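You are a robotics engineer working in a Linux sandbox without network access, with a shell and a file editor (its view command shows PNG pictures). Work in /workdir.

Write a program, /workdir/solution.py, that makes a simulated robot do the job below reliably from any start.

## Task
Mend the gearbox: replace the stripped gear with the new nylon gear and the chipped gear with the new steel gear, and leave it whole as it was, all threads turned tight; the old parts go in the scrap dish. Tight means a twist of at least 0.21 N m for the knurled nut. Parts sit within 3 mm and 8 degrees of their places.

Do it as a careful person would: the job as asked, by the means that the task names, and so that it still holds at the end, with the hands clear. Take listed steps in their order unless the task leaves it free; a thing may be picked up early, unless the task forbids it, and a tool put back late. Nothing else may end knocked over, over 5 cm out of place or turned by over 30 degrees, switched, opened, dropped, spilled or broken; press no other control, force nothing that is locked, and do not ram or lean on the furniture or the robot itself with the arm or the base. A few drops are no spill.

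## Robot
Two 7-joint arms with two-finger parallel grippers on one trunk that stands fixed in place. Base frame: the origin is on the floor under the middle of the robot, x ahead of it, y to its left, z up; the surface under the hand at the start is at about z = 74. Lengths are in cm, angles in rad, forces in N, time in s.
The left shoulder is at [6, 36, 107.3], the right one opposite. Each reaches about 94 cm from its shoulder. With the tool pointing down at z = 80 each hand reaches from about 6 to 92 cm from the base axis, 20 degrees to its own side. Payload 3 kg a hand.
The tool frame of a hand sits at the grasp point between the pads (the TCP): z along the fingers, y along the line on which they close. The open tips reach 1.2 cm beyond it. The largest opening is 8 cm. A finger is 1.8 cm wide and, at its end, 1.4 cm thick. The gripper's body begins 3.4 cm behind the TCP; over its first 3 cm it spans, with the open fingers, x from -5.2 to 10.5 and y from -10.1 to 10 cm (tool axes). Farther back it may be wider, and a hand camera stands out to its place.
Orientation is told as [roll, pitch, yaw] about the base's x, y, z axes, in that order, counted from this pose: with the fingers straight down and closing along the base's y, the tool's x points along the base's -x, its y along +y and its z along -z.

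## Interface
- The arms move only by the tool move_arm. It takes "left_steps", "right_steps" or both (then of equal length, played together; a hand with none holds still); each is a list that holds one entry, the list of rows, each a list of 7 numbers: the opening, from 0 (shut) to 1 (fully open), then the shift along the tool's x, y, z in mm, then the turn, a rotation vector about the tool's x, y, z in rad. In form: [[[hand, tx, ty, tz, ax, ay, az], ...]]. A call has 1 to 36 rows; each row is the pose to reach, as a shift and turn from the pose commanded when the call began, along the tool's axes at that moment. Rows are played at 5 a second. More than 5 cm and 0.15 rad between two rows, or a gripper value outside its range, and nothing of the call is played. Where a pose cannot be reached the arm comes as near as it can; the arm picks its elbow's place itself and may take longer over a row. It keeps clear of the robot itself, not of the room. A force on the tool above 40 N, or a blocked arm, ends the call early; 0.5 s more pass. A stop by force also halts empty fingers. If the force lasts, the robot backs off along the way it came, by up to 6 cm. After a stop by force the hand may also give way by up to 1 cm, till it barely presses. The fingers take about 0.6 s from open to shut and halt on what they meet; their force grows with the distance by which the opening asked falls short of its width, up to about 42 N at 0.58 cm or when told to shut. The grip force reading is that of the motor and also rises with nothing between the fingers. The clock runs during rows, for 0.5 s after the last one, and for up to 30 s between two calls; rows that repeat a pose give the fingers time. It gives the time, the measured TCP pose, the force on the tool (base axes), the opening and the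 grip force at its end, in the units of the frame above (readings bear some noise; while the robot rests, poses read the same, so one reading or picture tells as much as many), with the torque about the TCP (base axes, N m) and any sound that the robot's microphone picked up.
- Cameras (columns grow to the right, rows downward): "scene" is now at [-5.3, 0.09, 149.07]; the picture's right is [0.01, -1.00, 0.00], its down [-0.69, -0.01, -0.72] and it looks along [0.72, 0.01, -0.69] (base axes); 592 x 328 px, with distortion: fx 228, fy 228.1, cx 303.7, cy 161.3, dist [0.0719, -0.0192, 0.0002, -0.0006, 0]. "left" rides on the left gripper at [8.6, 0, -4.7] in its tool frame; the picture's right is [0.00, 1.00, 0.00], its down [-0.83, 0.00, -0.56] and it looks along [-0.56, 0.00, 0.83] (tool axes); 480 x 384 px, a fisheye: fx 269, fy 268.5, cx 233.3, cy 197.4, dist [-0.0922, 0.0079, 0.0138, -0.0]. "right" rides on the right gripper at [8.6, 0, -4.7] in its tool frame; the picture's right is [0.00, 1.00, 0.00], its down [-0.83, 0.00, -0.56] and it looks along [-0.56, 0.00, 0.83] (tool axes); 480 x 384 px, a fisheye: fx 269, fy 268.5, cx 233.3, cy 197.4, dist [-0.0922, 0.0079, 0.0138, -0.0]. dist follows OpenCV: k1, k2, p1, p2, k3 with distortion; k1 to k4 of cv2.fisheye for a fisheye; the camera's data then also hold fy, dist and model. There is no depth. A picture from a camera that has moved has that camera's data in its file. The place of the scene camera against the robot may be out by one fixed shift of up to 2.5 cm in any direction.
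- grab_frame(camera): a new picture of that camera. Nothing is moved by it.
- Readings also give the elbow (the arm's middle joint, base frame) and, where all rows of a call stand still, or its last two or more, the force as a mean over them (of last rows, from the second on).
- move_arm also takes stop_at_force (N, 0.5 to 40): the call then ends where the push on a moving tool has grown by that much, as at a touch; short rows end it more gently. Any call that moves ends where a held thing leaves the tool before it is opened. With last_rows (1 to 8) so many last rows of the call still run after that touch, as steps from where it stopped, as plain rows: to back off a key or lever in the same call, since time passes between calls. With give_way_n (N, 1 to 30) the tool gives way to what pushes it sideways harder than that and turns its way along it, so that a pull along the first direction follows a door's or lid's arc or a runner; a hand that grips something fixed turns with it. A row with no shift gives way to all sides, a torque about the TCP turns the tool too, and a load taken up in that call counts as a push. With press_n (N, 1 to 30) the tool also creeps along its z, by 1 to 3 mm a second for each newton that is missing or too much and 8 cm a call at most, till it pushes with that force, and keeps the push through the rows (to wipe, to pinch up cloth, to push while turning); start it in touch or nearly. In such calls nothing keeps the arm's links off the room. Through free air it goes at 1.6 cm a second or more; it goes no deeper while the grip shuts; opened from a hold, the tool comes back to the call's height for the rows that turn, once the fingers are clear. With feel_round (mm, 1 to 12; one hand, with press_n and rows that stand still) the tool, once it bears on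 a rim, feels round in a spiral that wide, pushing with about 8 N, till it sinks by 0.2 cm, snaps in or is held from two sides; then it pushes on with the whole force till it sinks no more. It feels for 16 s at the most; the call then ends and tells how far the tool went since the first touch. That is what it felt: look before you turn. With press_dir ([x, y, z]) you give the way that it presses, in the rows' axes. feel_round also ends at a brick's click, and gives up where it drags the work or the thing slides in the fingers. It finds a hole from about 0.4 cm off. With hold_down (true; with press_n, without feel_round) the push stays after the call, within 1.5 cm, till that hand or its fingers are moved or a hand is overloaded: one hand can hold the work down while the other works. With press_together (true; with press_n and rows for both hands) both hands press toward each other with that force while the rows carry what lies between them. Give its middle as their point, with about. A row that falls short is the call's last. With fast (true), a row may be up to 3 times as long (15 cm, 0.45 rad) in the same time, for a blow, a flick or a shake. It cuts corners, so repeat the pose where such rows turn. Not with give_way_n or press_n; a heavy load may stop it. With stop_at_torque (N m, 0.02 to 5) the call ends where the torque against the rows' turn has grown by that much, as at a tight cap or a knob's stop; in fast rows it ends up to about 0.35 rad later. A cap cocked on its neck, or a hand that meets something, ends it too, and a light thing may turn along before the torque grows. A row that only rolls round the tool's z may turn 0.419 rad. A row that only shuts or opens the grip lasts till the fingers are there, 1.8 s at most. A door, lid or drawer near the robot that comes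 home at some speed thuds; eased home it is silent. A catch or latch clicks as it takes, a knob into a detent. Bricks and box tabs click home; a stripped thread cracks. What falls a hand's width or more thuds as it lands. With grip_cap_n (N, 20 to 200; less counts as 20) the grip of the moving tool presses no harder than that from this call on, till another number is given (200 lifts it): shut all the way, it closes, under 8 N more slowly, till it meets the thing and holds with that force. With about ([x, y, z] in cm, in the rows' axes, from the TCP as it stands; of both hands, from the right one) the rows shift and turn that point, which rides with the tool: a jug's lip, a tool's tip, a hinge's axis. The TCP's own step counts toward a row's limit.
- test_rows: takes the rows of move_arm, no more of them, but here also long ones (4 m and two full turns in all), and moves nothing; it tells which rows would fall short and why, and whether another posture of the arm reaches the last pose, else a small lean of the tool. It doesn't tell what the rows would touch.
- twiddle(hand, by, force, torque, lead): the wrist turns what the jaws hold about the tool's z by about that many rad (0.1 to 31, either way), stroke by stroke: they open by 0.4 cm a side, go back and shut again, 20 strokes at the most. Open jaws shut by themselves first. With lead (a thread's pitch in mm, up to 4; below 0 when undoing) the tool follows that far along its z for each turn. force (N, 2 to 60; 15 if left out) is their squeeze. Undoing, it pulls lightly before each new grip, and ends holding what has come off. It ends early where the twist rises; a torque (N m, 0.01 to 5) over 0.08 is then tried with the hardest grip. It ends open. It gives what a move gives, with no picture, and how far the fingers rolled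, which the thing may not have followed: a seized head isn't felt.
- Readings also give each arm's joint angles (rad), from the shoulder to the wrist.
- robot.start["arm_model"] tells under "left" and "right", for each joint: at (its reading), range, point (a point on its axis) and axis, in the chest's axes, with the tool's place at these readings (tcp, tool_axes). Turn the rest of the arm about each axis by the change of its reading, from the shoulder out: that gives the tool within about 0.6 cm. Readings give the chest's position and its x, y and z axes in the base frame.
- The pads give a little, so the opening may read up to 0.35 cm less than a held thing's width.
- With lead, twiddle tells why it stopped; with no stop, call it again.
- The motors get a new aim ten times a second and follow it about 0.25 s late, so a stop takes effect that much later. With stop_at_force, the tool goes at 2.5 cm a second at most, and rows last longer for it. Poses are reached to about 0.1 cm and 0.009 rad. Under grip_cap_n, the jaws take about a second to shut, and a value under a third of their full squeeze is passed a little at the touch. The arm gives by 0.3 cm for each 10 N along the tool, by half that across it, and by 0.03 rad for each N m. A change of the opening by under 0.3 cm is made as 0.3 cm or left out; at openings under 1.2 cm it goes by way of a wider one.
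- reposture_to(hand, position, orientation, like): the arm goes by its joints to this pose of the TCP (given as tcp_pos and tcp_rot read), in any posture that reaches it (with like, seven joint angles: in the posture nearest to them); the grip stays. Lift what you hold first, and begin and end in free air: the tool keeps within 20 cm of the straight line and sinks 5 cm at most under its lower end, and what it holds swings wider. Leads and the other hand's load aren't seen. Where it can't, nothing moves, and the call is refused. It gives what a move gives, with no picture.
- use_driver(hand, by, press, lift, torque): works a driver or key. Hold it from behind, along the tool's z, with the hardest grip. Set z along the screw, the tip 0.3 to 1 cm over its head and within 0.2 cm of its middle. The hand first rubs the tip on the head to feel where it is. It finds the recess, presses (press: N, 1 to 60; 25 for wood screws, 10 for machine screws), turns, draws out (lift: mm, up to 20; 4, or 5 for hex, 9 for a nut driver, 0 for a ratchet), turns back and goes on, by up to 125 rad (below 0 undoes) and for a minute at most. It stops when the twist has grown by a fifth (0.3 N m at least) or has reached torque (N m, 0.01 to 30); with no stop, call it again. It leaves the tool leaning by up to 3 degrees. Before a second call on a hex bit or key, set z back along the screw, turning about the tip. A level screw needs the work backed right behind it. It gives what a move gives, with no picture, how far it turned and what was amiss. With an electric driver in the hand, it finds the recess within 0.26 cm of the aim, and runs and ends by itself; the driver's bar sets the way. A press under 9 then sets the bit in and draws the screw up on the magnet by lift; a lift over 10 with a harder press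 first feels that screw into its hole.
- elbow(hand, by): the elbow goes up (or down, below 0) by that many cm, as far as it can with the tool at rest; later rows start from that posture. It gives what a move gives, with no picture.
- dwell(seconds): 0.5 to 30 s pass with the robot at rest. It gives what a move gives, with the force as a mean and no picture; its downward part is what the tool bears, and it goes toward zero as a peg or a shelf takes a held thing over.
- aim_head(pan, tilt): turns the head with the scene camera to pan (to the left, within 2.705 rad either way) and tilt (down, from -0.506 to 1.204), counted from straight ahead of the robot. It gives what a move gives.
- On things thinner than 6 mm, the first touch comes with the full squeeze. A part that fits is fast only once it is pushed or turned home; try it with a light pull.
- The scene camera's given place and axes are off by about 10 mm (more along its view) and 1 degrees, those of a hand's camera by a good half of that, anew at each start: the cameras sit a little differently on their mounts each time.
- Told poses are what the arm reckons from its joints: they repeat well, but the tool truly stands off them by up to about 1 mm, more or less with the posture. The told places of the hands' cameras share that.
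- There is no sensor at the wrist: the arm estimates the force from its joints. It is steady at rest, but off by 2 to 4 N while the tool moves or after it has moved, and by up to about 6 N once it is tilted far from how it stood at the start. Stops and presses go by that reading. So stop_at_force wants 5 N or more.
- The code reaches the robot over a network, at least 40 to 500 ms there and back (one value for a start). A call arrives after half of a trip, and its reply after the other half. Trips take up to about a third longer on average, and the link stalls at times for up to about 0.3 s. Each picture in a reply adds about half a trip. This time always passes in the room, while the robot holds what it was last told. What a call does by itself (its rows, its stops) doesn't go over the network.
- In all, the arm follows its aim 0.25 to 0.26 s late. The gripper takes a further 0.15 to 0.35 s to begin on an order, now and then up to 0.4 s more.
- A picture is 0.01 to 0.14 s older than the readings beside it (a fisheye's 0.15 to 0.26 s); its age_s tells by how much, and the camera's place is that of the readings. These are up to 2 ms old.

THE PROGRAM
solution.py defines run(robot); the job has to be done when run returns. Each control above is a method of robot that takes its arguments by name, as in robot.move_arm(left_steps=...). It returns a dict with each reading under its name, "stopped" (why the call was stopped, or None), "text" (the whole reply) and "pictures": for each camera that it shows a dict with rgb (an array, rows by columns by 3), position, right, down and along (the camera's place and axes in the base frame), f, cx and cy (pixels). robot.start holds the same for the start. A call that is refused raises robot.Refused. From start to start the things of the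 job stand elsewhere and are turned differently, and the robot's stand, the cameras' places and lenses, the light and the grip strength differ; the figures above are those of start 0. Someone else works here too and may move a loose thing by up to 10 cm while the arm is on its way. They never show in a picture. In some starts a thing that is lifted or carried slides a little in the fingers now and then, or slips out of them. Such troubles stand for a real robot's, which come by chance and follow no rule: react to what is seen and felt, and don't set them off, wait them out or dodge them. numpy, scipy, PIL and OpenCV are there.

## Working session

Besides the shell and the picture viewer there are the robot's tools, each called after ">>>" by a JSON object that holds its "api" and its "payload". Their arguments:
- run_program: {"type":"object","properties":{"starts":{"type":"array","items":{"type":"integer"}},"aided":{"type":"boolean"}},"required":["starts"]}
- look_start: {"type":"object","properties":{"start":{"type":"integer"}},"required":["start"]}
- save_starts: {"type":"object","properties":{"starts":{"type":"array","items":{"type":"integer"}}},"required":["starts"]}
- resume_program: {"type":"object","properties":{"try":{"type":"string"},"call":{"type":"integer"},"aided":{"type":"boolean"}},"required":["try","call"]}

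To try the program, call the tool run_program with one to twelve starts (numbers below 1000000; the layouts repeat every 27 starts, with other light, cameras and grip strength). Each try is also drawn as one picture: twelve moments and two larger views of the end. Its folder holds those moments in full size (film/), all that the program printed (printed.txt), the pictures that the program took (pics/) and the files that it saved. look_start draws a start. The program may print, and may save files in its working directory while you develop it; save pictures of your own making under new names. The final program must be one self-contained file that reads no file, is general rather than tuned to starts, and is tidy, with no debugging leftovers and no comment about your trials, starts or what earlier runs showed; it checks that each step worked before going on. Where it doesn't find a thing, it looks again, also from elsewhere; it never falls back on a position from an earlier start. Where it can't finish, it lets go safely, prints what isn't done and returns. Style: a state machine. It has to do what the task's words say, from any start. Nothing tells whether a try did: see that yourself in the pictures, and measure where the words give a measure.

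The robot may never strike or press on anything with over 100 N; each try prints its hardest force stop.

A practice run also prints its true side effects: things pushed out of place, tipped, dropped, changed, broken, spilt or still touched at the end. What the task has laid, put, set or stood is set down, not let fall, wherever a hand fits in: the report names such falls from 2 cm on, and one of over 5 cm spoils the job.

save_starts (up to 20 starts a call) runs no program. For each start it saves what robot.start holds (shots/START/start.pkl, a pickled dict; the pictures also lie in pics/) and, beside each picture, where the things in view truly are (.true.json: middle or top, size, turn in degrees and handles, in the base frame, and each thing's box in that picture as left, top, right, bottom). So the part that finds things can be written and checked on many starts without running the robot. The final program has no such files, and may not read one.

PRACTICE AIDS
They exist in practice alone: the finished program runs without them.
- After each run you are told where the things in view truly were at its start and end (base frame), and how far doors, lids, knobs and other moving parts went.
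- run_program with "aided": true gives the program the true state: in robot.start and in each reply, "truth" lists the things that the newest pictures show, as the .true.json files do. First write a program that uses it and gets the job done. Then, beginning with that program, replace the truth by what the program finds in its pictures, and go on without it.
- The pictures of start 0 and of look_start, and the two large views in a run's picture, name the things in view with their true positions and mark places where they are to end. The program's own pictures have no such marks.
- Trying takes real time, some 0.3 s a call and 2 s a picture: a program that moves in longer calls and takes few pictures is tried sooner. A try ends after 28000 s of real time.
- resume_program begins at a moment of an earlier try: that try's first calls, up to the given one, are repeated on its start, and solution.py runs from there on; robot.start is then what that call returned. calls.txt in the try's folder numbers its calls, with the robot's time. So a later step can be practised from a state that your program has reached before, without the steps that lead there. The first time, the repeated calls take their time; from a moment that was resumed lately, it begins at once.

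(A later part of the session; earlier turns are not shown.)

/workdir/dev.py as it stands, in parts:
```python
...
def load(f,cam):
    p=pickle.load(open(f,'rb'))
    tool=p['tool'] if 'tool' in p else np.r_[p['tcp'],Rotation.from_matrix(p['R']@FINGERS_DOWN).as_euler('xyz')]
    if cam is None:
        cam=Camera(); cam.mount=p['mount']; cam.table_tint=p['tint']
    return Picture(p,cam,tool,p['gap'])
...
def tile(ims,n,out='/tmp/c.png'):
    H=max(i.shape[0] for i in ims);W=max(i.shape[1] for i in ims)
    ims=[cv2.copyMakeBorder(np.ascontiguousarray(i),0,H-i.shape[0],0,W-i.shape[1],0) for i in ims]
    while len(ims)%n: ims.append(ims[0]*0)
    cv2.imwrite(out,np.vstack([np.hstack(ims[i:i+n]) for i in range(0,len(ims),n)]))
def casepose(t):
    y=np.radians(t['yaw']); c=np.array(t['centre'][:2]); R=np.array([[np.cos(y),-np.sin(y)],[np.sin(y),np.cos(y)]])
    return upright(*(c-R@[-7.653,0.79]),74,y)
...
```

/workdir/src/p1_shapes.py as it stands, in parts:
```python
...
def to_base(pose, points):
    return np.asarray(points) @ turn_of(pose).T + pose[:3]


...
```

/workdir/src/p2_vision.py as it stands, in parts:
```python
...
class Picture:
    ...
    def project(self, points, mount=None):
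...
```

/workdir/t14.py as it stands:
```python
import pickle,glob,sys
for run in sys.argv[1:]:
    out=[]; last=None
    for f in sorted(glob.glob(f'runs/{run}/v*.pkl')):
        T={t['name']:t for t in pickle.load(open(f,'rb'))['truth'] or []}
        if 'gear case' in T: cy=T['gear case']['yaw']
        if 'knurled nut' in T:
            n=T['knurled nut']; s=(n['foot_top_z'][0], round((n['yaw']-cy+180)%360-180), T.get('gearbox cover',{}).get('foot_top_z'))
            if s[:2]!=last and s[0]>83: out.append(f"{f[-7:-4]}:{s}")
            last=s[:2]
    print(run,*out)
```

```bash
cd /workdir; for r in runs/02[5-6]_* runs/034_* runs/038_*; do python3 t14.py ${r#runs/} | sed 's/, \[78.6, 83.8\]//g' | cut -c1-220; done
cat > t21.py <<'E'
import re,sys,numpy as np
for run in sys.argv[1:]:
    try: L=open(run+'/log.txt').read()
    except: continue
    if '> tighten_nut' not in L: continue
    L=L[L.index('> tighten_nut'):].split('\n')
    imm=[];dw=[];gaps=[];out=[];strokes=0;free=[]
    for l in L:
        m=re.search(r"move \{'\w+_steps': 1\}.* Tz (\S+) g (\S+)",l)
        if m: imm.append(float(m[1])); gaps.append(float(m[2]))
        m=re.search(r"stop_at_torque.* Tz (\S+) g",l)
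        if m:
            strokes+=1
            if 'grew' not in l: free.append(float(m[1]))
        m=re.search(r"= twist (\S+)",l)
        if m: dw.append(float(m[1]))
        m=re.search(r"= twist_on_nut (\S+)",l)
        if m and imm:
            out.append(f"s{strokes} old {float(m[1]):.2f} imm {np.mean(imm):.2f}/{np.max(imm):.2f} dw {np.mean(dw[:-1]):.2f} ref {dw[-1]:.2f} gapsd {np.std(gaps):.3f}"); imm=[];dw=[];gaps=[]
    print(run[5:], 'free %.2f+-%.2f'%(np.mean(free),np.std(free)), ' | '.join(out))
E
python3 t21.py runs/02[5-6]_* runs/034_* runs/038_*
```

```text
025_start10 001:(83.8, 0) 011:(85.3, 153) 051:(87.5, 70) 052:(84.5, 76) 054:(83.8, 52)
025_start11 001:(83.8, 0) 011:(85.3, 160) 054:(87.6, 77) 055:(84.5, 77) 057:(83.8, 53) 058:(83.8, 52)
025_start12 001:(83.8, 0) 011:(85.3, 157) 058:(87.5, 79) 059:(84.5, 78) 061:(83.8, 54)
025_start9 001:(83.8, 0) 011:(85.3, 151) 057:(87.5, 68) 058:(84.5, 68) 060:(83.8, 44)
026_start14 001:(83.8, 0) 011:(85.3, 159) 051:(87.6, 75) 052:(84.5, 75) 054:(83.8, 54)
026_start16 001:(83.8, 0) 011:(85.3, 161) 057:(87.6, 74) 058:(84.5, 74) 060:(83.8, 54)
026_start17 001:(83.8, 0) 011:(85.4, 162) 054:(87.6, 77) 055:(84.5, 77) 057:(83.8, 57)
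026_start18 001:(83.8, 0) 011:(85.3, 151) 056:(87.6, 67) 057:(84.5, 68) 059:(83.8, 47)
026_start19 001:(83.8, 0) 011:(85.3, 150) 063:(87.5, 79) 068:(87.6, 79) 073:(87.7, 79) 078:(87.7, 79) 083:(87.5, 79)
026_start21 001:(83.8, 0) 011:(85.3, 162) 055:(87.6, 73) 056:(84.5, 74) 058:(83.8, 50)
026_start22 001:(83.8, 0) 011:(85.3, 159) 053:(87.6, 76) 054:(84.5, 72) 056:(83.8, 54)
026_start23 001:(83.8, 0) 011:(85.3, 159) 052:(87.7, 76) 053:(84.5, 76) 055:(83.8, 57)
034_start0 001:(83.8, 0) 011:(85.4, 158) 060:(87.6, 74) 061:(84.5, 75) 063:(83.8, 51)
034_start15 001:(83.8, 0) 011:(85.3, 157) 046:(87.6, 73) 047:(84.5, 77) 049:(83.8, 57)
034_start19 001:(83.8, 0) 011:(85.4, 151) 059:(87.6, 68) 060:(84.5, 68) 062:(83.8, 46)
034_start20 001:(83.8, 0) 011:(85.4, 154) 046:(87.6, 71) 047:(84.5, 68) 049:(83.8, 48)
034_start24 001:(83.8, 0) 011:(85.2, 155) 054:(87.6, 71) 055:(84.5, 70) 057:(83.8, 50)
034_start25 001:(83.8, 0) 011:(85.3, 156) 057:(87.5, 72) 058:(84.5, 71) 060:(83.8, 52)
034_start26 001:(83.8, 0) 011:(85.3, 157)
034_start4 001:(83.8, 0) 011:(85.3, 154) 062:(87.2, 70) 063:(84.5, 69) 065:(83.8, 51)
034_start6 001:(83.8, 0) 011:(85.4, 154) 053:(87.8, 71) 054:(84.5, 71) 056:(83.8, 51)
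034_start8 001:(83.8, 0) 011:(84.5, 160) 076:(87.6, 177) 077:(84.5, 176) 079:(83.8, 156)
038_start100 001:(83.8, 0) 011:(85.3, 152) 054:(87.6, 69) 055:(84.5, 71) 057:(83.8, 50)
038_start105 001:(83.8, 0) 011:(85.3, 156) 046:(87.6, 73) 047:(84.5, 71) 049:(83.8, 52)
numpy/_core/fromnumeric.py:3860: RuntimeWarning: Mean of empty slice.
  return _methods._mean(a, axis=axis, dtype=dtype,
numpy/_core/_methods.py:144: RuntimeWarning: invalid value encountered in scalar divide
  ret = ret.dtype.type(ret / rcount)
Traceback (most recent call last):
  File "/workdir/t21.py", line 19, in <module>
    out.append(f"s{strokes} old {float(m[1]):.2f} imm {np.mean(imm):.2f}/{np.max(imm):.2f} dw {np.mean(dw[:-1]):.2f} ref {dw[-1]:.2f} gapsd {np.std(gaps):.3f}"); imm=[];dw=[];gaps=[]
                                                                                                                          ~~^^^^
IndexError: list index out of range
```

```bash
cd /workdir; sed -i 's/if m and imm:/if m and imm and dw:/' t21.py; python3 t21.py runs/02[5-6]_* runs/034_* runs/038_* 2>/dev/null; awk '/> tighten_nut/{f=1} f' runs/034_start4/log.txt | sed "s/ \+/ /g" | cut -c1-170 | tail -50
```

```text
025_start10 free -0.04+-0.07 
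025_start11 free 0.05+-0.08 
025_start12 free -0.09+-0.12 
025_start9 free 0.08+-0.09 
026_start14 free -0.06+-0.06 s3 old 0.12 imm 0.00/0.10 dw 0.00 ref -0.03 gapsd 0.000 | s13 old 0.22 imm 0.28/0.56 dw 0.04 ref 0.09 gapsd 0.026 | s14 old 0.50 imm 0.22/0.58 dw 0.01 ref -0.15 gapsd 0.030
026_start16 free 0.01+-0.05 s14 old 0.28 imm 0.26/0.44 dw -0.02 ref -0.07 gapsd 0.031
026_start17 free 0.04+-0.08 s10 old 0.02 imm 0.06/0.15 dw 0.07 ref 0.16 gapsd 0.000 | s13 old 0.33 imm 0.30/0.55 dw 0.03 ref -0.01 gapsd 0.025
026_start18 free -0.06+-0.09 s14 old 0.32 imm 0.23/0.44 dw 0.03 ref -0.03 gapsd 0.030
026_start21 free 0.01+-0.05 s14 old 0.35 imm 0.49/0.75 dw 0.18 ref 0.15 gapsd 0.025
026_start22 free 0.05+-0.05 s14 old 0.28 imm 0.30/0.46 dw 0.09 ref 0.06 gapsd 0.032
026_start23 free -0.05+-0.11 s6 old 0.00 imm 0.00/0.12 dw -0.00 ref 0.12 gapsd 0.000 | s9 old 0.15 imm -0.04/0.07 dw -0.05 ref -0.09 gapsd 0.000 | s14 old 0.00 imm -0.04/0.16 dw -0.08 ref 0.06 gapsd 0.020 | s15 old 0.39 imm 0.19/0.44 dw 0.02 ref -0.12 gapsd 0.030
034_start0 free 0.15+-0.03 s14 old 0.48 imm 0.46/0.80 dw 0.23 ref 0.04 gapsd 0.025
034_start15 free 0.08+-0.08 s5 old 0.10 imm 0.07/0.22 dw 0.05 ref 0.10 gapsd 0.006 | s7 old 0.15 imm 0.13/0.23 dw 0.12 ref 0.08 gapsd 0.000 | s14 old 0.26 imm 0.39/0.62 dw 0.19 ref 0.13 gapsd 0.028
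034_start19 free -0.04+-0.07 s14 old 0.25 imm 0.29/0.47 dw 0.08 ref -0.03 gapsd 0.031 | s15 old 0.41 imm 0.28/0.63 dw 0.08 ref -0.12 gapsd 0.033
034_start20 free 0.00+-0.07 s14 old 0.30 imm 0.30/0.58 dw 0.10 ref 0.08 gapsd 0.026
034_start24 free -0.07+-0.08 s14 old 0.20 imm 0.23/0.40 dw 0.07 ref 0.00 gapsd 0.028 | s15 old 0.35 imm 0.19/0.49 dw -0.01 ref -0.04 gapsd 0.026
034_start25 free -0.21+-0.11 s14 old 0.35 imm 0.02/0.24 dw -0.16 ref -0.26 gapsd 0.023
034_start4 free 0.09+-0.07 s14 old 0.31 imm 0.33/0.51 dw 0.11 ref 0.05 gapsd 0.031
034_start6 free 0.07+-0.11 s13 old 0.09 imm 0.12/0.27 dw 0.10 ref 0.14 gapsd 0.014 | s14 old 0.15 imm 0.37/0.52 dw 0.18 ref 0.17 gapsd 0.027 | s15 old 0.38 imm 0.46/0.66 dw 0.30 ref 0.14 gapsd 0.026
034_start8 free -0.00+-0.09 s14 old 0.23 imm 0.26/0.54 dw 0.07 ref 0.09 gapsd 0.025 | s15 old 0.12 imm 0.22/0.43 dw 0.01 ref 0.07 gapsd 0.030 | s16 old 0.30 imm 0.25/0.57 dw 0.05 ref 0.03 gapsd 0.025
038_start100 free 0.16+-0.06 s6 old 0.09 imm 0.12/0.30 dw 0.12 ref 0.22 gapsd 0.000 | s9 old 0.04 imm 0.10/0.18 dw 0.09 ref 0.14 gapsd 0.000 | s12 old 0.05 imm 0.12/0.21 dw 0.11 ref 0.14 gapsd 0.000 | s14 old 0.52 imm 0.44/0.68 dw 0.20 ref -0.05 gapsd 0.026
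038_start105 free 0.03+-0.07 s14 old 0.32 imm 0.26/0.50 dw 0.05 ref 0.01 gapsd 0.025
 #380 758.3 move {'right_steps': 2} [70.46, -16.31, 85.8] [0.005, -0.007, 0.304] F [0.1, -1.5, -0.1] Tz -0.07 g 4.21 0.2 E [31, -30, 128] 
 #381 760.5 move {'right_steps': 3} [70.51, -16.36, 85.81] [0.002, -0.003, 0.3] F [0.5, -3.3, -0.4] Tz -0.24 g 2.92 36.5 E [31, -30, 128] 
 #382 761.4 move {'right_steps': 1} [70.57, -16.35, 85.79] [0.0, -0.004, 0.248] F [1.7, -4.6, 0.5] Tz 0.24 g 2.92 36.8 E [31, -30, 128] 
 = twist 0.1
 #388 768.1 move {'right_steps': 1} [70.53, -16.36, 85.79] [-0.003, -0.005, 0.18] F [1.3, -2.9, 0.5] Tz 0.21 g 2.89 35.1 E [31, -30, 128] 
 = twist 0.13
 #394 774.9 move {'right_steps': 1} [70.51, -16.36, 85.81] [0.0, -0.002, 0.126] F [1.3, -4.1, -0.3] Tz 0.23 g 2.85 34.7 E [31, -29, 128] 
 = twist -0.09
 #400 781.6 move {'right_steps': 1} [70.53, -16.36, 85.81] [-0.002, -0.007, 0.075] F [0.2, -4.6, 0.7] Tz 0.34 g 2.85 34.7 E [31, -29, 128] 
 = twist 0.1
 #406 788.4 move {'right_steps': 1} [70.55, -16.37, 85.81] [0.0, -0.007, 0.013] F [3.9, -3.6, 0.9] Tz 0.48 g 2.85 34.2 E [30, -29, 128] 
 = twist 0.36
 #412 795.1 move {'right_steps': 1} [70.55, -16.37, 85.82] [-0.002, -0.009, -0.043] F [0.4, -4.5, 0.9] Tz 0.46 g 2.85 34.7 E [30, -29, 128] 
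 = twist 0.27
 #418 801.9 move {'right_steps': 1} [70.49, -16.37, 85.81] [0.0, -0.01, -0.106] F [0.3, -4.0, 0.5] Tz 0.28 g 2.89 35.2 E [30, -29, 128] 
 = twist 0.07
 #424 808.6 move {'right_steps': 1} [70.51, -16.37, 85.82] [-0.001, -0.009, -0.166] F [1.2, -3.5, 0.2] Tz 0.51 g 2.92 36.2 E [30, -29, 128] 
 = twist 0.13
 #430 815.4 move {'right_steps': 1} [70.52, -16.38, 85.81] [-0.004, -0.005, -0.225] F [0.8, -2.9, 0.2] Tz 0.49 g 2.92 37.0 E [30, -28, 128] 
 = twist 0.12
 #436 822.1 move {'right_steps': 1} [70.54, -16.39, 85.81] [0.0, -0.005, -0.29] F [-0.4, -3.2, 0.0] Tz 0.32 g 2.92 37.0 E [30, -28, 128] 
 = twist 0.05
 #442 828.8 move {'right_steps': 1} [70.54, -16.39, 85.81] [0.002, -0.005, -0.354] F [-0.7, -2.9, -0.7] Tz 0.27 g 2.92 36.9 E [30, -28, 128] 
 = twist 0.04
 #448 835.6 move {'right_steps': 1} [70.54, -16.39, 85.81] [-0.002, -0.007, -0.412] F [-0.1, -3.2, -0.8] Tz 0.15 g 2.92 36.1 E [30, -28, 128] 
 = twist -0.01
 #454 843.1 move {'right_steps': 3} [70.55, -16.3, 85.8] [-0.002, -0.007, -0.419] F [0.5, 0.8, -1.7] Tz 0.03 g 4.21 0.0 E [30, -28, 128] 
 = twist 0.05
 = twist_on_nut 0.31
 #458 848.5 move {'right_steps': 3} [70.55, -16.3, 85.8] [-0.002, -0.007, -0.419] F [0.5, 0.9, -2.0] Tz 0.06 g 5.5 0.1 E [30, -28, 128] 
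 #459 849.7 move {'right_steps': 3} [70.47, -16.32, 89.86] [-0.002, -0.007, -0.419] F [1.0, 0.3, -0.4] Tz 0.05 g 5.5 0.0 E [29, -28, 129] 
 = tighten_nut State.INSPECT
 > inspect
 > look_at right gear case 0.29613252952128877
 #460 851.9 move {'right_steps': 7} [70.53, -16.31, 95.71] [0.004, 0.0, 0.295] F [-0.1, 1.7, -1.4] Tz 0.06 g 5.5 0.0 E [28, -30, 131] 
 #461 picture v065 right
 = track True gear case on None [ 70.52 -16.3 74. 0. 0. -1.17] ERR [0.06 0.06 0. ] tilt 0.00 yaw 0.004 sup [0.8] 
 = rise_on_pin -0.04999999999999999
 > look_at right scrap dish
 #462 855.0 move {'right_steps': 10} [67.92, -33.05, 86.18] [0.001, 0.0, 0.047] F [-0.6, 1.0, 0.1] Tz 0.01 g 5.5 0.2 E [28, -35, 131] 
 #463 picture v066 right
 = track True scrap dish on None [ 68. -33. 74. 0. 0. -1.57] ERR [-0. 0. 0.] tilt 0.00 yaw 0.005 sup [0.98] 
 #464 857.0 move {'right_steps': 5} [64.78, -32.89, 87.67] [0.001, 0.0, 0.047] F [1.7, 1.1, -0.2] Tz 0.09 g 5.5 0.0 E [26, -35, 133] 
 #465 picture v067 right
 = spot True chipped gear on scrap dish [ 64.74 -32.9 74.4 0. 0. 0. ] ERR [ 0.04 -0. 0. ] tilt 0.00 sup [0.69] 
 #466 859.3 move {'right_steps': 6} [71.21, -35.24, 87.47] [0.002, 0.001, 0.021] F [-0.1, -0.2, 0.1] Tz 0.14 g 5.5 0.0 E [30, -35, 130] 
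 #467 picture v068 right
 = spot True stripped gear on scrap dish [ 71.07 -35.32 74.4 0. 0. 0. ] ERR [-0.03 0.08 0. ] tilt 0.00 sup [0.77] 
 = inspect State.DONE
 #468 864.1 move {'right_steps': 19} [34.91, -30.82, 103.94] [-0.007, -0.002, -0.005] F [0.8, -0.6, -0.1] Tz 0.14 g 5.5 0.1 E [-11, -38, 135] 
```

```bash
cd /workdir; cat > solution.py <<'E'
def run(robot):
    s = robot.start
    print(s['text'][:1500])
    print([(t['name'], t['centre'], t['yaw'], t['tilt']) for t in robot.grab_frame(camera='right').get('truth', []) if 'nut' in t['name']])
E
```

```text
(no output)
```

>>> {"api": "resume_program", "payload": {"try": "037_start105", "call": 112, "aided": true}}

```text
start 105: the program ran to its end; ended at 232 s after 1 calls; force stops 0; side effects: gb nut is still touched; picture: runs/039_start105/film.png
truly, at the start (base frame, cm): gear case middle [60.9, -12.8, 79.6], turned -38.0 degrees; nylon gear middle [49.6, 11.3, 75.9], turned -70.0 degrees; steel gear middle [56.5, 23.3, 75.4], turned -90.0 degrees; gearbox cover middle [65.2, -16.7, 81.2], turned -38.0 degrees; knurled nut middle [66.5, -18.1, 84.7], turned -38.0 degrees; scrap top [63.0, -33.0, 74.4], turned -90.0 degrees; scrap dish middle [63.0, -33.0, 75.1], turned -90.0 degrees; leaflet middle [86.1, 2.8, 87.3], turned -90.0 degrees
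truly, at the end (base frame, cm): gear case middle [60.9, -12.8, 79.6], turned -38.0 degrees; nylon gear middle [49.6, 11.3, 75.9], turned -70.0 degrees; steel gear middle [56.5, 23.3, 75.4], turned -90.0 degrees; gearbox cover middle [65.1, -16.7, 81.2], turned -38.0 degrees; knurled nut middle [66.4, -17.8, 86.3], turned 119.0 degrees; scrap top [63.0, -33.0, 74.4], turned -90.0 degrees; scrap dish middle [63.0, -33.0, 75.1], turned -90.0 degrees; leaflet middle [86.1, 2.8, 87.3], turned -90.0 degrees
clock: 232.2
left_tcp_pos: [35.03, 30.99, 104.0]
left_tcp_rot: [0.0, 0.002, -0.004]
left_ft_force: [-1.6, -1.1, 0.2]
left_ft_torque: [0.22, 0.0, -0.03]
left_finger_gap: 8.01
left_finger_force: 0.1
left_joint angles: [0.129, -0.812, 0.04, 2.859, 0.035, 1.094, 0.14]
left_elbow: [-11.09, 37.9, 135.0]
right_tcp_pos: [66.47, -17.97, 86.64]
right_tcp_rot: [0.002, 0.004, 1.735]
right_ft_force: [-0.8, -0.5, -1.0]
right_ft_torque: [-0.01, -0.14, -0.12]
right_finger_gap: 2.94
right_finger_force: 34.0
right_joint angles: [-0.049, 0.548, 0.361, 1.897, -0.281, 0.747, -1.264]
right_elbow: [29.21, -34.2, 130.21]
right joints allow a turn about the tool's z of: [4.014, -2.793]
chest position: [0.02, 0.0, 107.3]
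chest axes: [[1.0, 0.0, -0.0001], [0.0, 1.0, 0.0], [0.0001, 0.0, 1.0]]
head pan, tilt: [0.024, 0.834]
[('knurled nut', [66.4, -17.8, 86.3], 119.0, 0)]
```

```bash
cd /workdir; for f in $(grep -l "slipped out" runs/*/log.txt); do echo "== $f"; grep -B1 -A400 "SETBACK.*slipped out" $f | grep -B1 "SETBACK.*slipped out\|= find_astray\|= rise_on_pin\|= fit_lying" | grep "SETBACK\|leaves\|left the\|slip\|fit_lying\|rise_on_pin" | sed 's/ \+/ /g; s/F \[.*\] Tz//' | cut -c1-230 | head -12; done; cat dev.py | head -60
```

```text
== runs/019_start0/log.txt
 #163 780.4 move {'right_steps': 16} [50.16, -6.62, 80.12] [0.005, 0.003, 0.604]  -0.08 g 0.0 30.6 E [25, -26, 132] stopped in row 5 (right hand): the held thing left the tool; the commanded pose is now the measured one
 SETBACK the stripped gear slipped out of the fingers
== runs/026_start19/log.txt
 #279 585.6 move {'right_steps': 11} [66.0, -15.65, 83.39] [-0.005, 0.005, 0.323]  -0.11 g 0.0 29.2 E [30, -30, 129] stopped in row 4 (right hand): the held thing left the tool; the commanded pose is now the measured one
 SETBACK the knurled nut slipped out of the fingers
== runs/030_start37/log.txt
 SETBACK the knurled nut slipped out of the fingers
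 = fit_lying 0.78 [42.7 17.45 75.86 3.11 0. 0.82]
 = fit_lying 0.78 [42.7 17.44 75.85 3.11 0. 1.09]
 = fit_lying 0.79 [42.68 17.45 75.86 3.11 0. 1.28]
== runs/034_start19/log.txt
 #249 532.0 move {'right_steps': 14} [73.22, -31.97, 86.46] [0.004, -0.001, 0.232]  0.0 g 0.0 25.0 E [31, -36, 128] stopped in row 3 (right hand): the held thing left the tool; the commanded pose is now the measured one
 SETBACK the cover slipped out of the fingers
 = rise_on_pin -0.04999999999999999
 = rise_on_pin 0.7000000000000001
 = rise_on_pin 2.7755575615628914e-17
== runs/034_start26/log.txt
 #141 301.9 move {'left_steps': 12} [65.03, 5.2, 87.83] [-0.002, 0.003, -0.677]  0.0 g 0.0 32.2 E [29, 27, 129] stopped in row 6 (left hand): the held thing left the tool; the commanded pose is now the measured one
 SETBACK the chipped gear slipped out of the fingers
 = fit_lying 0.14 [74.95 19.63 77.34 2.06 0. -1.69]
 = fit_lying 0.13 [85.53 8.23 76.86 2.82 0. -2.76]
 = fit_lying 0.11 [74.95 12.38 77.04 2.1 0. -1.68]
 = fit_lying 0.14 [74.9 17.83 77.26 2.09 0. -1.68]
 = fit_lying 0.16 [81.32 -5.27 75.59 0.59 0. 1.43]
 = fit_lying 0.13 [84.8 6.07 76.96 2.01 0. -1.73]
 = fit_lying 0.14 [74.93 18.31 76.72 2.06 0. -1.71]
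 = fit_lying 0.14 [85.6 9.91 77.45 2.28 0. -1.79]
 = fit_lying 0.12 [74.92 12.39 77.18 2.11 0. -1.7 ]
 = fit_lying 0.16 [74.68 17.72 77.55 1.88 0. -1.73]
== runs/034_start4/log.txt
 #141 299.4 move {'right_steps': 23, 'stop_at_force': 25} [70.49, -16.27, 87.55] [0.0, 0.0, -0.225]  -0.02 g 0.0 28.8 E [30, -29, 128] stopped in row 19 (right hand): the held thing left the tool; the commanded pose is now the mea
 SETBACK the chipped gear slipped out of the fingers
 = rise_on_pin 0.1
 #228 445.6 move {'left_steps': 13} [60.07, 8.94, 84.7] [0.008, 0.0, -0.81]  -0.05 g 0.0 28.8 E [26, 28, 131] stopped in row 11 (left hand): the held thing left the tool; the commanded pose is now the measured one
 SETBACK the steel gear slipped out of the fingers
 = fit_lying 0.57 [62.26 11.04 73.99 0.01 0. -1.92]
 = rise_on_pin -0.04999999999999999
 = rise_on_pin -0.15
 = rise_on_pin 0.7000000000000001
 = rise_on_pin -0.04999999999999999
== runs/034_start6/log.txt
 #183 384.8 move {'left_steps': 11} [62.83, 26.98, 83.84] [0.002, 0.0, -0.214]  0.0 g 0.0 24.1 E [27, 34, 132] stopped in row 4 (left hand): the held thing left the tool; the commanded pose is now the measured one
 SETBACK the nylon gear slipped out of the fingers
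 = fit_lying 0.54 [60.54 26.99 74. 0. 0. -0.98]
 = rise_on_pin 0.20000000000000004
 = rise_on_pin -0.09999999999999999
 = rise_on_pin -0.15
 = rise_on_pin 0.75
 = rise_on_pin 2.7755575615628914e-17
== runs/034_start8/log.txt
 #116 252.8 move {'right_steps': 5} [48.0, -7.02, 79.9] [-0.005, 0.002, 0.339]  -0.01 g 0.0 24.8 E [24, -27, 133] stopped in row 4 (right hand): the held thing left the tool; the commanded pose is now the measured one
 SETBACK the knurled nut slipped out of the fingers
 = fit_lying 0.79 [48.04 -6.96 73.97 0.03 0. -0.65]
 = rise_on_pin -0.04999999999999999
 = rise_on_pin -0.15
 = rise_on_pin -0.09999999999999999
 #275 531.9 move {'right_steps': 11} [55.16, -9.75, 86.82] [0.0, 0.003, 0.374]  0.11 g 0.0 25.0 E [23, -29, 134] stopped in row 7 (right hand): the held thing left the tool; the commanded pose is now the measured one
 SETBACK the knurled nut slipped out of the fingers
 = fit_lying 0.53 [51.29 -8.64 75.54 1.6 0. -1.59]
 = fit_lying 0.83 [ 48.93 -30.98 73.97 0.03 0. -1.15]
 #321 623.4 move {'right_steps': 13} [55.6, -21.51, 84.83] [-0.005, 0.005, 0.255]  -0.03 g 0.0 24.6 E [24, -36, 135] stopped in row 7 (right hand): the held thing left the tool; the commanded pose is now the measured one
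 SETBACK the knurled nut slipped out of the fingers
import sys; sys.path.insert(0,'/workdir/src')
from p2_vision import *
import pickle,glob,os,time
np.set_printoptions(precision=3,suppress=True,linewidth=190)
def load(f,cam):
    p=pickle.load(open(f,'rb'))
    tool=p['tool'] if 'tool' in p else np.r_[p['tcp'],Rotation.from_matrix(p['R']@FINGERS_DOWN).as_euler('xyz')]
    if cam is None:
        cam=Camera(); cam.mount=p['mount']; cam.table_tint=p['tint']
    return Picture(p,cam,tool,p['gap'])
def draw(v,shape,q,sc=2,pad=25,crop=True):
    im=v.lens['rgb'][:,:,::-1]*(0.6+0.4*v.valid[...,None]); im=cv2.resize(im.astype(np.uint8),None,fx=sc,fy=sc,interpolation=cv2.INTER_CUBIC)
    e=visible_edges(shape,q,v); U=(e.pixels+.5)*sc-.5
    for x in U: cv2.circle(im,(int(round(x[0])),int(round(x[1]))),1,(0,255,0),-1)
    if crop and len(U):
        a=np.maximum(U.min(0)-pad,0).astype(int); b=(U.max(0)+pad).astype(int); im=im[a[1]:b[1],a[0]:b[0]]
    return np.ascontiguousarray(im[::-1,::-1])
def tile(ims,n,out='/tmp/c.png'):
    H=max(i.shape[0] for i in ims);W=max(i.shape[1] for i in ims)
    ims=[cv2.copyMakeBorder(np.ascontiguousarray(i),0,H-i.shape[0],0,W-i.shape[1],0) for i in ims]
    while len(ims)%n: ims.append(ims[0]*0)
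    cv2.imwrite(out,np.vstack([np.hstack(ims[i:i+n]) for i in range(0,len(ims),n)]))
def casepose(t):
    y=np.radians(t['yaw']); c=np.array(t['centre'][:2]); R=np.array([[np.cos(y),-np.sin(y)],[np.sin(y),np.cos(y)]])
    return upright(*(c-R@[-7.653,0.79]),74,y)
def tr(f,name):
    p=pickle.load(open(f,'rb'))
    return {t['name']:t for t in p['truth']}.get(name)
```

```bash
cd /workdir; grep -h DROP runs/035_*/printed.txt; cat t20.py; cat t17.py; cat ed.py; python3 - <<'E'
from dev import *
ims=[]
for run in ['035_start1','035_start9','035_start10','035_start3','035_start16']:
    fs=sorted(glob.glob(f'runs/{run}/v*.pkl'))[-3:]
    for f in fs[:2]:
        p=pickle.load(open(f,'rb')); v=load(f,None)
        T={t['name']:t for t in p['truth']}
        c=casepose(T['gear case']); u=v.project(to_base(c,np.array([-2,0,5.])))
        x,y=u.astype(int); im=np.pad(p['rgb'][:,:,::-1],((100,100),(100,100),(0,0)))[y:y+200,x:x+200]
        ims.append(cv2.resize(im[::-1,::-1],None,fx=1.5,fy=1.5,interpolation=cv2.INTER_CUBIC))
    print(run,[(n,t['centre'],t['tilt'],t['foot_top_z']) for n,t in T.items() if n in('stripped gear','gearbox cover')])
tile(ims,4)
E
```

```text
DROP cover d 6.6 dir [ 17. -14.] at [ 5.1 -1.6  6.7] tilt 37 15
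DROP cover d 6.1 dir [ 18. -12.] at [-0.1 -3.   8.2] tilt 40 15
DROP stripped gear d 4.0 dir [19.  6.] at [-4.5  0.   4.9] tilt 0 24
DROP stripped gear d 2.1 dir [21. -7.] at [-4.6 -0.   4.9] tilt 0 24
DROP cover d 3.7 dir [-15. -24.] at [-1.8  0.3  7.2] tilt 0 15
DROP stripped gear d 1.5 dir [15.  8.] at [-4.6 -0.   4.9] tilt 0 24
DROP stripped gear d 2.8 dir [37. -8.] at [-1.2 -2.1  4.7] tilt 118 34
DROP cover d 3.3 dir [ 17. -12.] at [-1.9  0.2  7.2] tilt 0 15
DROP stripped gear d 6.1 dir [20. 13.] at [2.7 2.5 5.5] tilt 24 32
DROP stripped gear d 3.1 dir [ 10. -18.] at [-4.4 -0.   4.9] tilt 0 24
DROP chipped gear d 2.4 dir [11. 22.] at [-0.1 -0.   6.1] tilt 0 18
DROP cover d 1.0 dir [ 25. -14.] at [-1.4  0.1  9.7] tilt 25 15
from dev import *
import sys
from multiprocessing import Pool
SH={'knurled nut':(NUT,'gold'),'nylon gear':(CLUSTER,'grey'),'stripped gear':(CLUSTER,'gold'),'steel gear':(WHEEL,'grey'),'chipped gear':(WHEEL,'grey')}
def one(a):
    r,k,name=a
    fs=[f'runs/{r}/v{k+i:03d}.pkl' for i in range(3)]; vs=[load(f,None) for f in fs]
    case=casepose(tr(fs[0],'gear case')); t0=time.process_time()
    if name=='cover':
        shape,col=BOSS,'grey'; floors=(5.5,7.7,9.9,12.1); margin=4.5; st=math.pi/3; T=tr(fs[0],'gearbox cover')
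    else:
        shape,col=SH[name]; shape=all_round(shape); floors=(2.2,4.4,6.6); margin=0.5; st=math.pi; T=tr(fs[0],name)
    g=square_grid((-1.9,0.3),13.3,4.4).reshape(-1,2); g=g[plan_distance(housing(0,1),g)<margin+1]
    pts=np.vstack([to_base(case,at_height(g,z)) for z in floors])
    s,q=fit_lying(shape,col,pts,vs,st)
    c=to_base(q,[0,0,2.6 if name=='cover' else height_of(shape)/2])
    print(f"{r} {name} n {len(pts)} s {s:.2f} e {np.mean([edge_score(shape,q,v) for v in vs]):.2f} tilt {np.degrees(q[3]):.0f} true {T['tilt']} err {(c-T['centre']).round(1)} {time.process_time()-t0:.0f}s",flush=True)
    return [draw(v,shape,q,sc=3,pad=60) for v in vs[:2]]
if __name__=='__main__':
    cv2.setNumThreads(1)
    jobs=[('035_start1',15,'cover'),('035_start9',15,'cover'),('035_start10',15,'cover'),('035_start2',15,'cover'),('035_start3',32,'stripped gear'),('035_start16',34,'stripped gear'),('035_start7',18,'chipped gear'),('035_start16',34,'chipped gear')]
    with Pool(2) as p: tile(sum(p.map(one,jobs,1),[]),4)
"""collect examine triples with truth"""
import re,sys,glob,pickle
def triples(run):
    out=[];L=open(run+'/log.txt').read().split('\n')
    for i,l in enumerate(L):
        m=re.search(r'> examine (\w+) (\w+ \w+) \[(.*)\]',l)
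        if not m: continue
        ks=[]
        for q in L[i+1:i+14]:
            k=re.search(r'picture v(\d+)',q)
            if k: ks.append(int(k.group(1)))
            if 'fit_lying' in q and len(ks)==3:
                d=pickle.load(open(f'{run}/v{ks[-1]:03d}.pkl','rb'))
                T={t['name']:t for t in d['truth'] or []}.get(m.group(2),{})
                out.append((run,m.group(2),[float(x) for x in m.group(3).split()],ks,q.split('fit_lying')[1],T.get('centre'),T.get('tilt'),bool(d['mount'].any())));break
            if '> ' in q: break
    return out
if __name__=='__main__':
    for r in sys.argv[1:]:
        for t in triples(r): print(t[0][5:],t[1],t[2][:2],t[3][0],re.sub(' +',' ',t[4]),*t[5:])
def sub(f, a, b, n=1):
    f='/workdir/src/'+{1:'p1_shapes.py',2:'p2_vision.py',3:'p3_hand.py',4:'p4_scene.py',5:'p5_job.py','d':'devtail.py'}.get(f,f)
    s = open(f).read(); assert a in s, (f, a); open(f, 'w').write(s.replace(a, b, n))
def between(f, a, b, new):
    f='/workdir/src/'+{1:'p1_shapes.py',2:'p2_vision.py',3:'p3_hand.py',4:'p4_scene.py',5:'p5_job.py','d':'devtail.py'}.get(f,f)
    s = open(f).read(); i=s.index(a); k=s.index(b,i+1) if b else len(s); open(f,'w').write(s[:i]+new+s[k:])
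035_start1 [('gearbox cover', [62.0, -17.1, 80.7], 37, [74.0, 87.3]), ('stripped gear', [67.1, -8.7, 78.9], 0, [77.0, 80.8])]
035_start9 [('gearbox cover', [69.8, 21.7, 83.7], 26, [77.6, 89.8])]
035_start10 [('gearbox cover', [53.1, -5.1, 82.2], 40, [76.6, 87.9]), ('stripped gear', [58.1, -3.4, 78.9], 0, [77.0, 80.8])]
035_start3 [('gearbox cover', [56.1, 28.0, 76.6], 0, [74.0, 79.2]), ('stripped gear', [71.9, 2.3, 79.5], 24, [76.4, 82.6])]
035_start16 [('gearbox cover', [46.0, 6.0, 76.6], 0, [74.0, 79.2]), ('stripped gear', [71.0, 5.2, 78.7], 118, [74.8, 82.5])]
```

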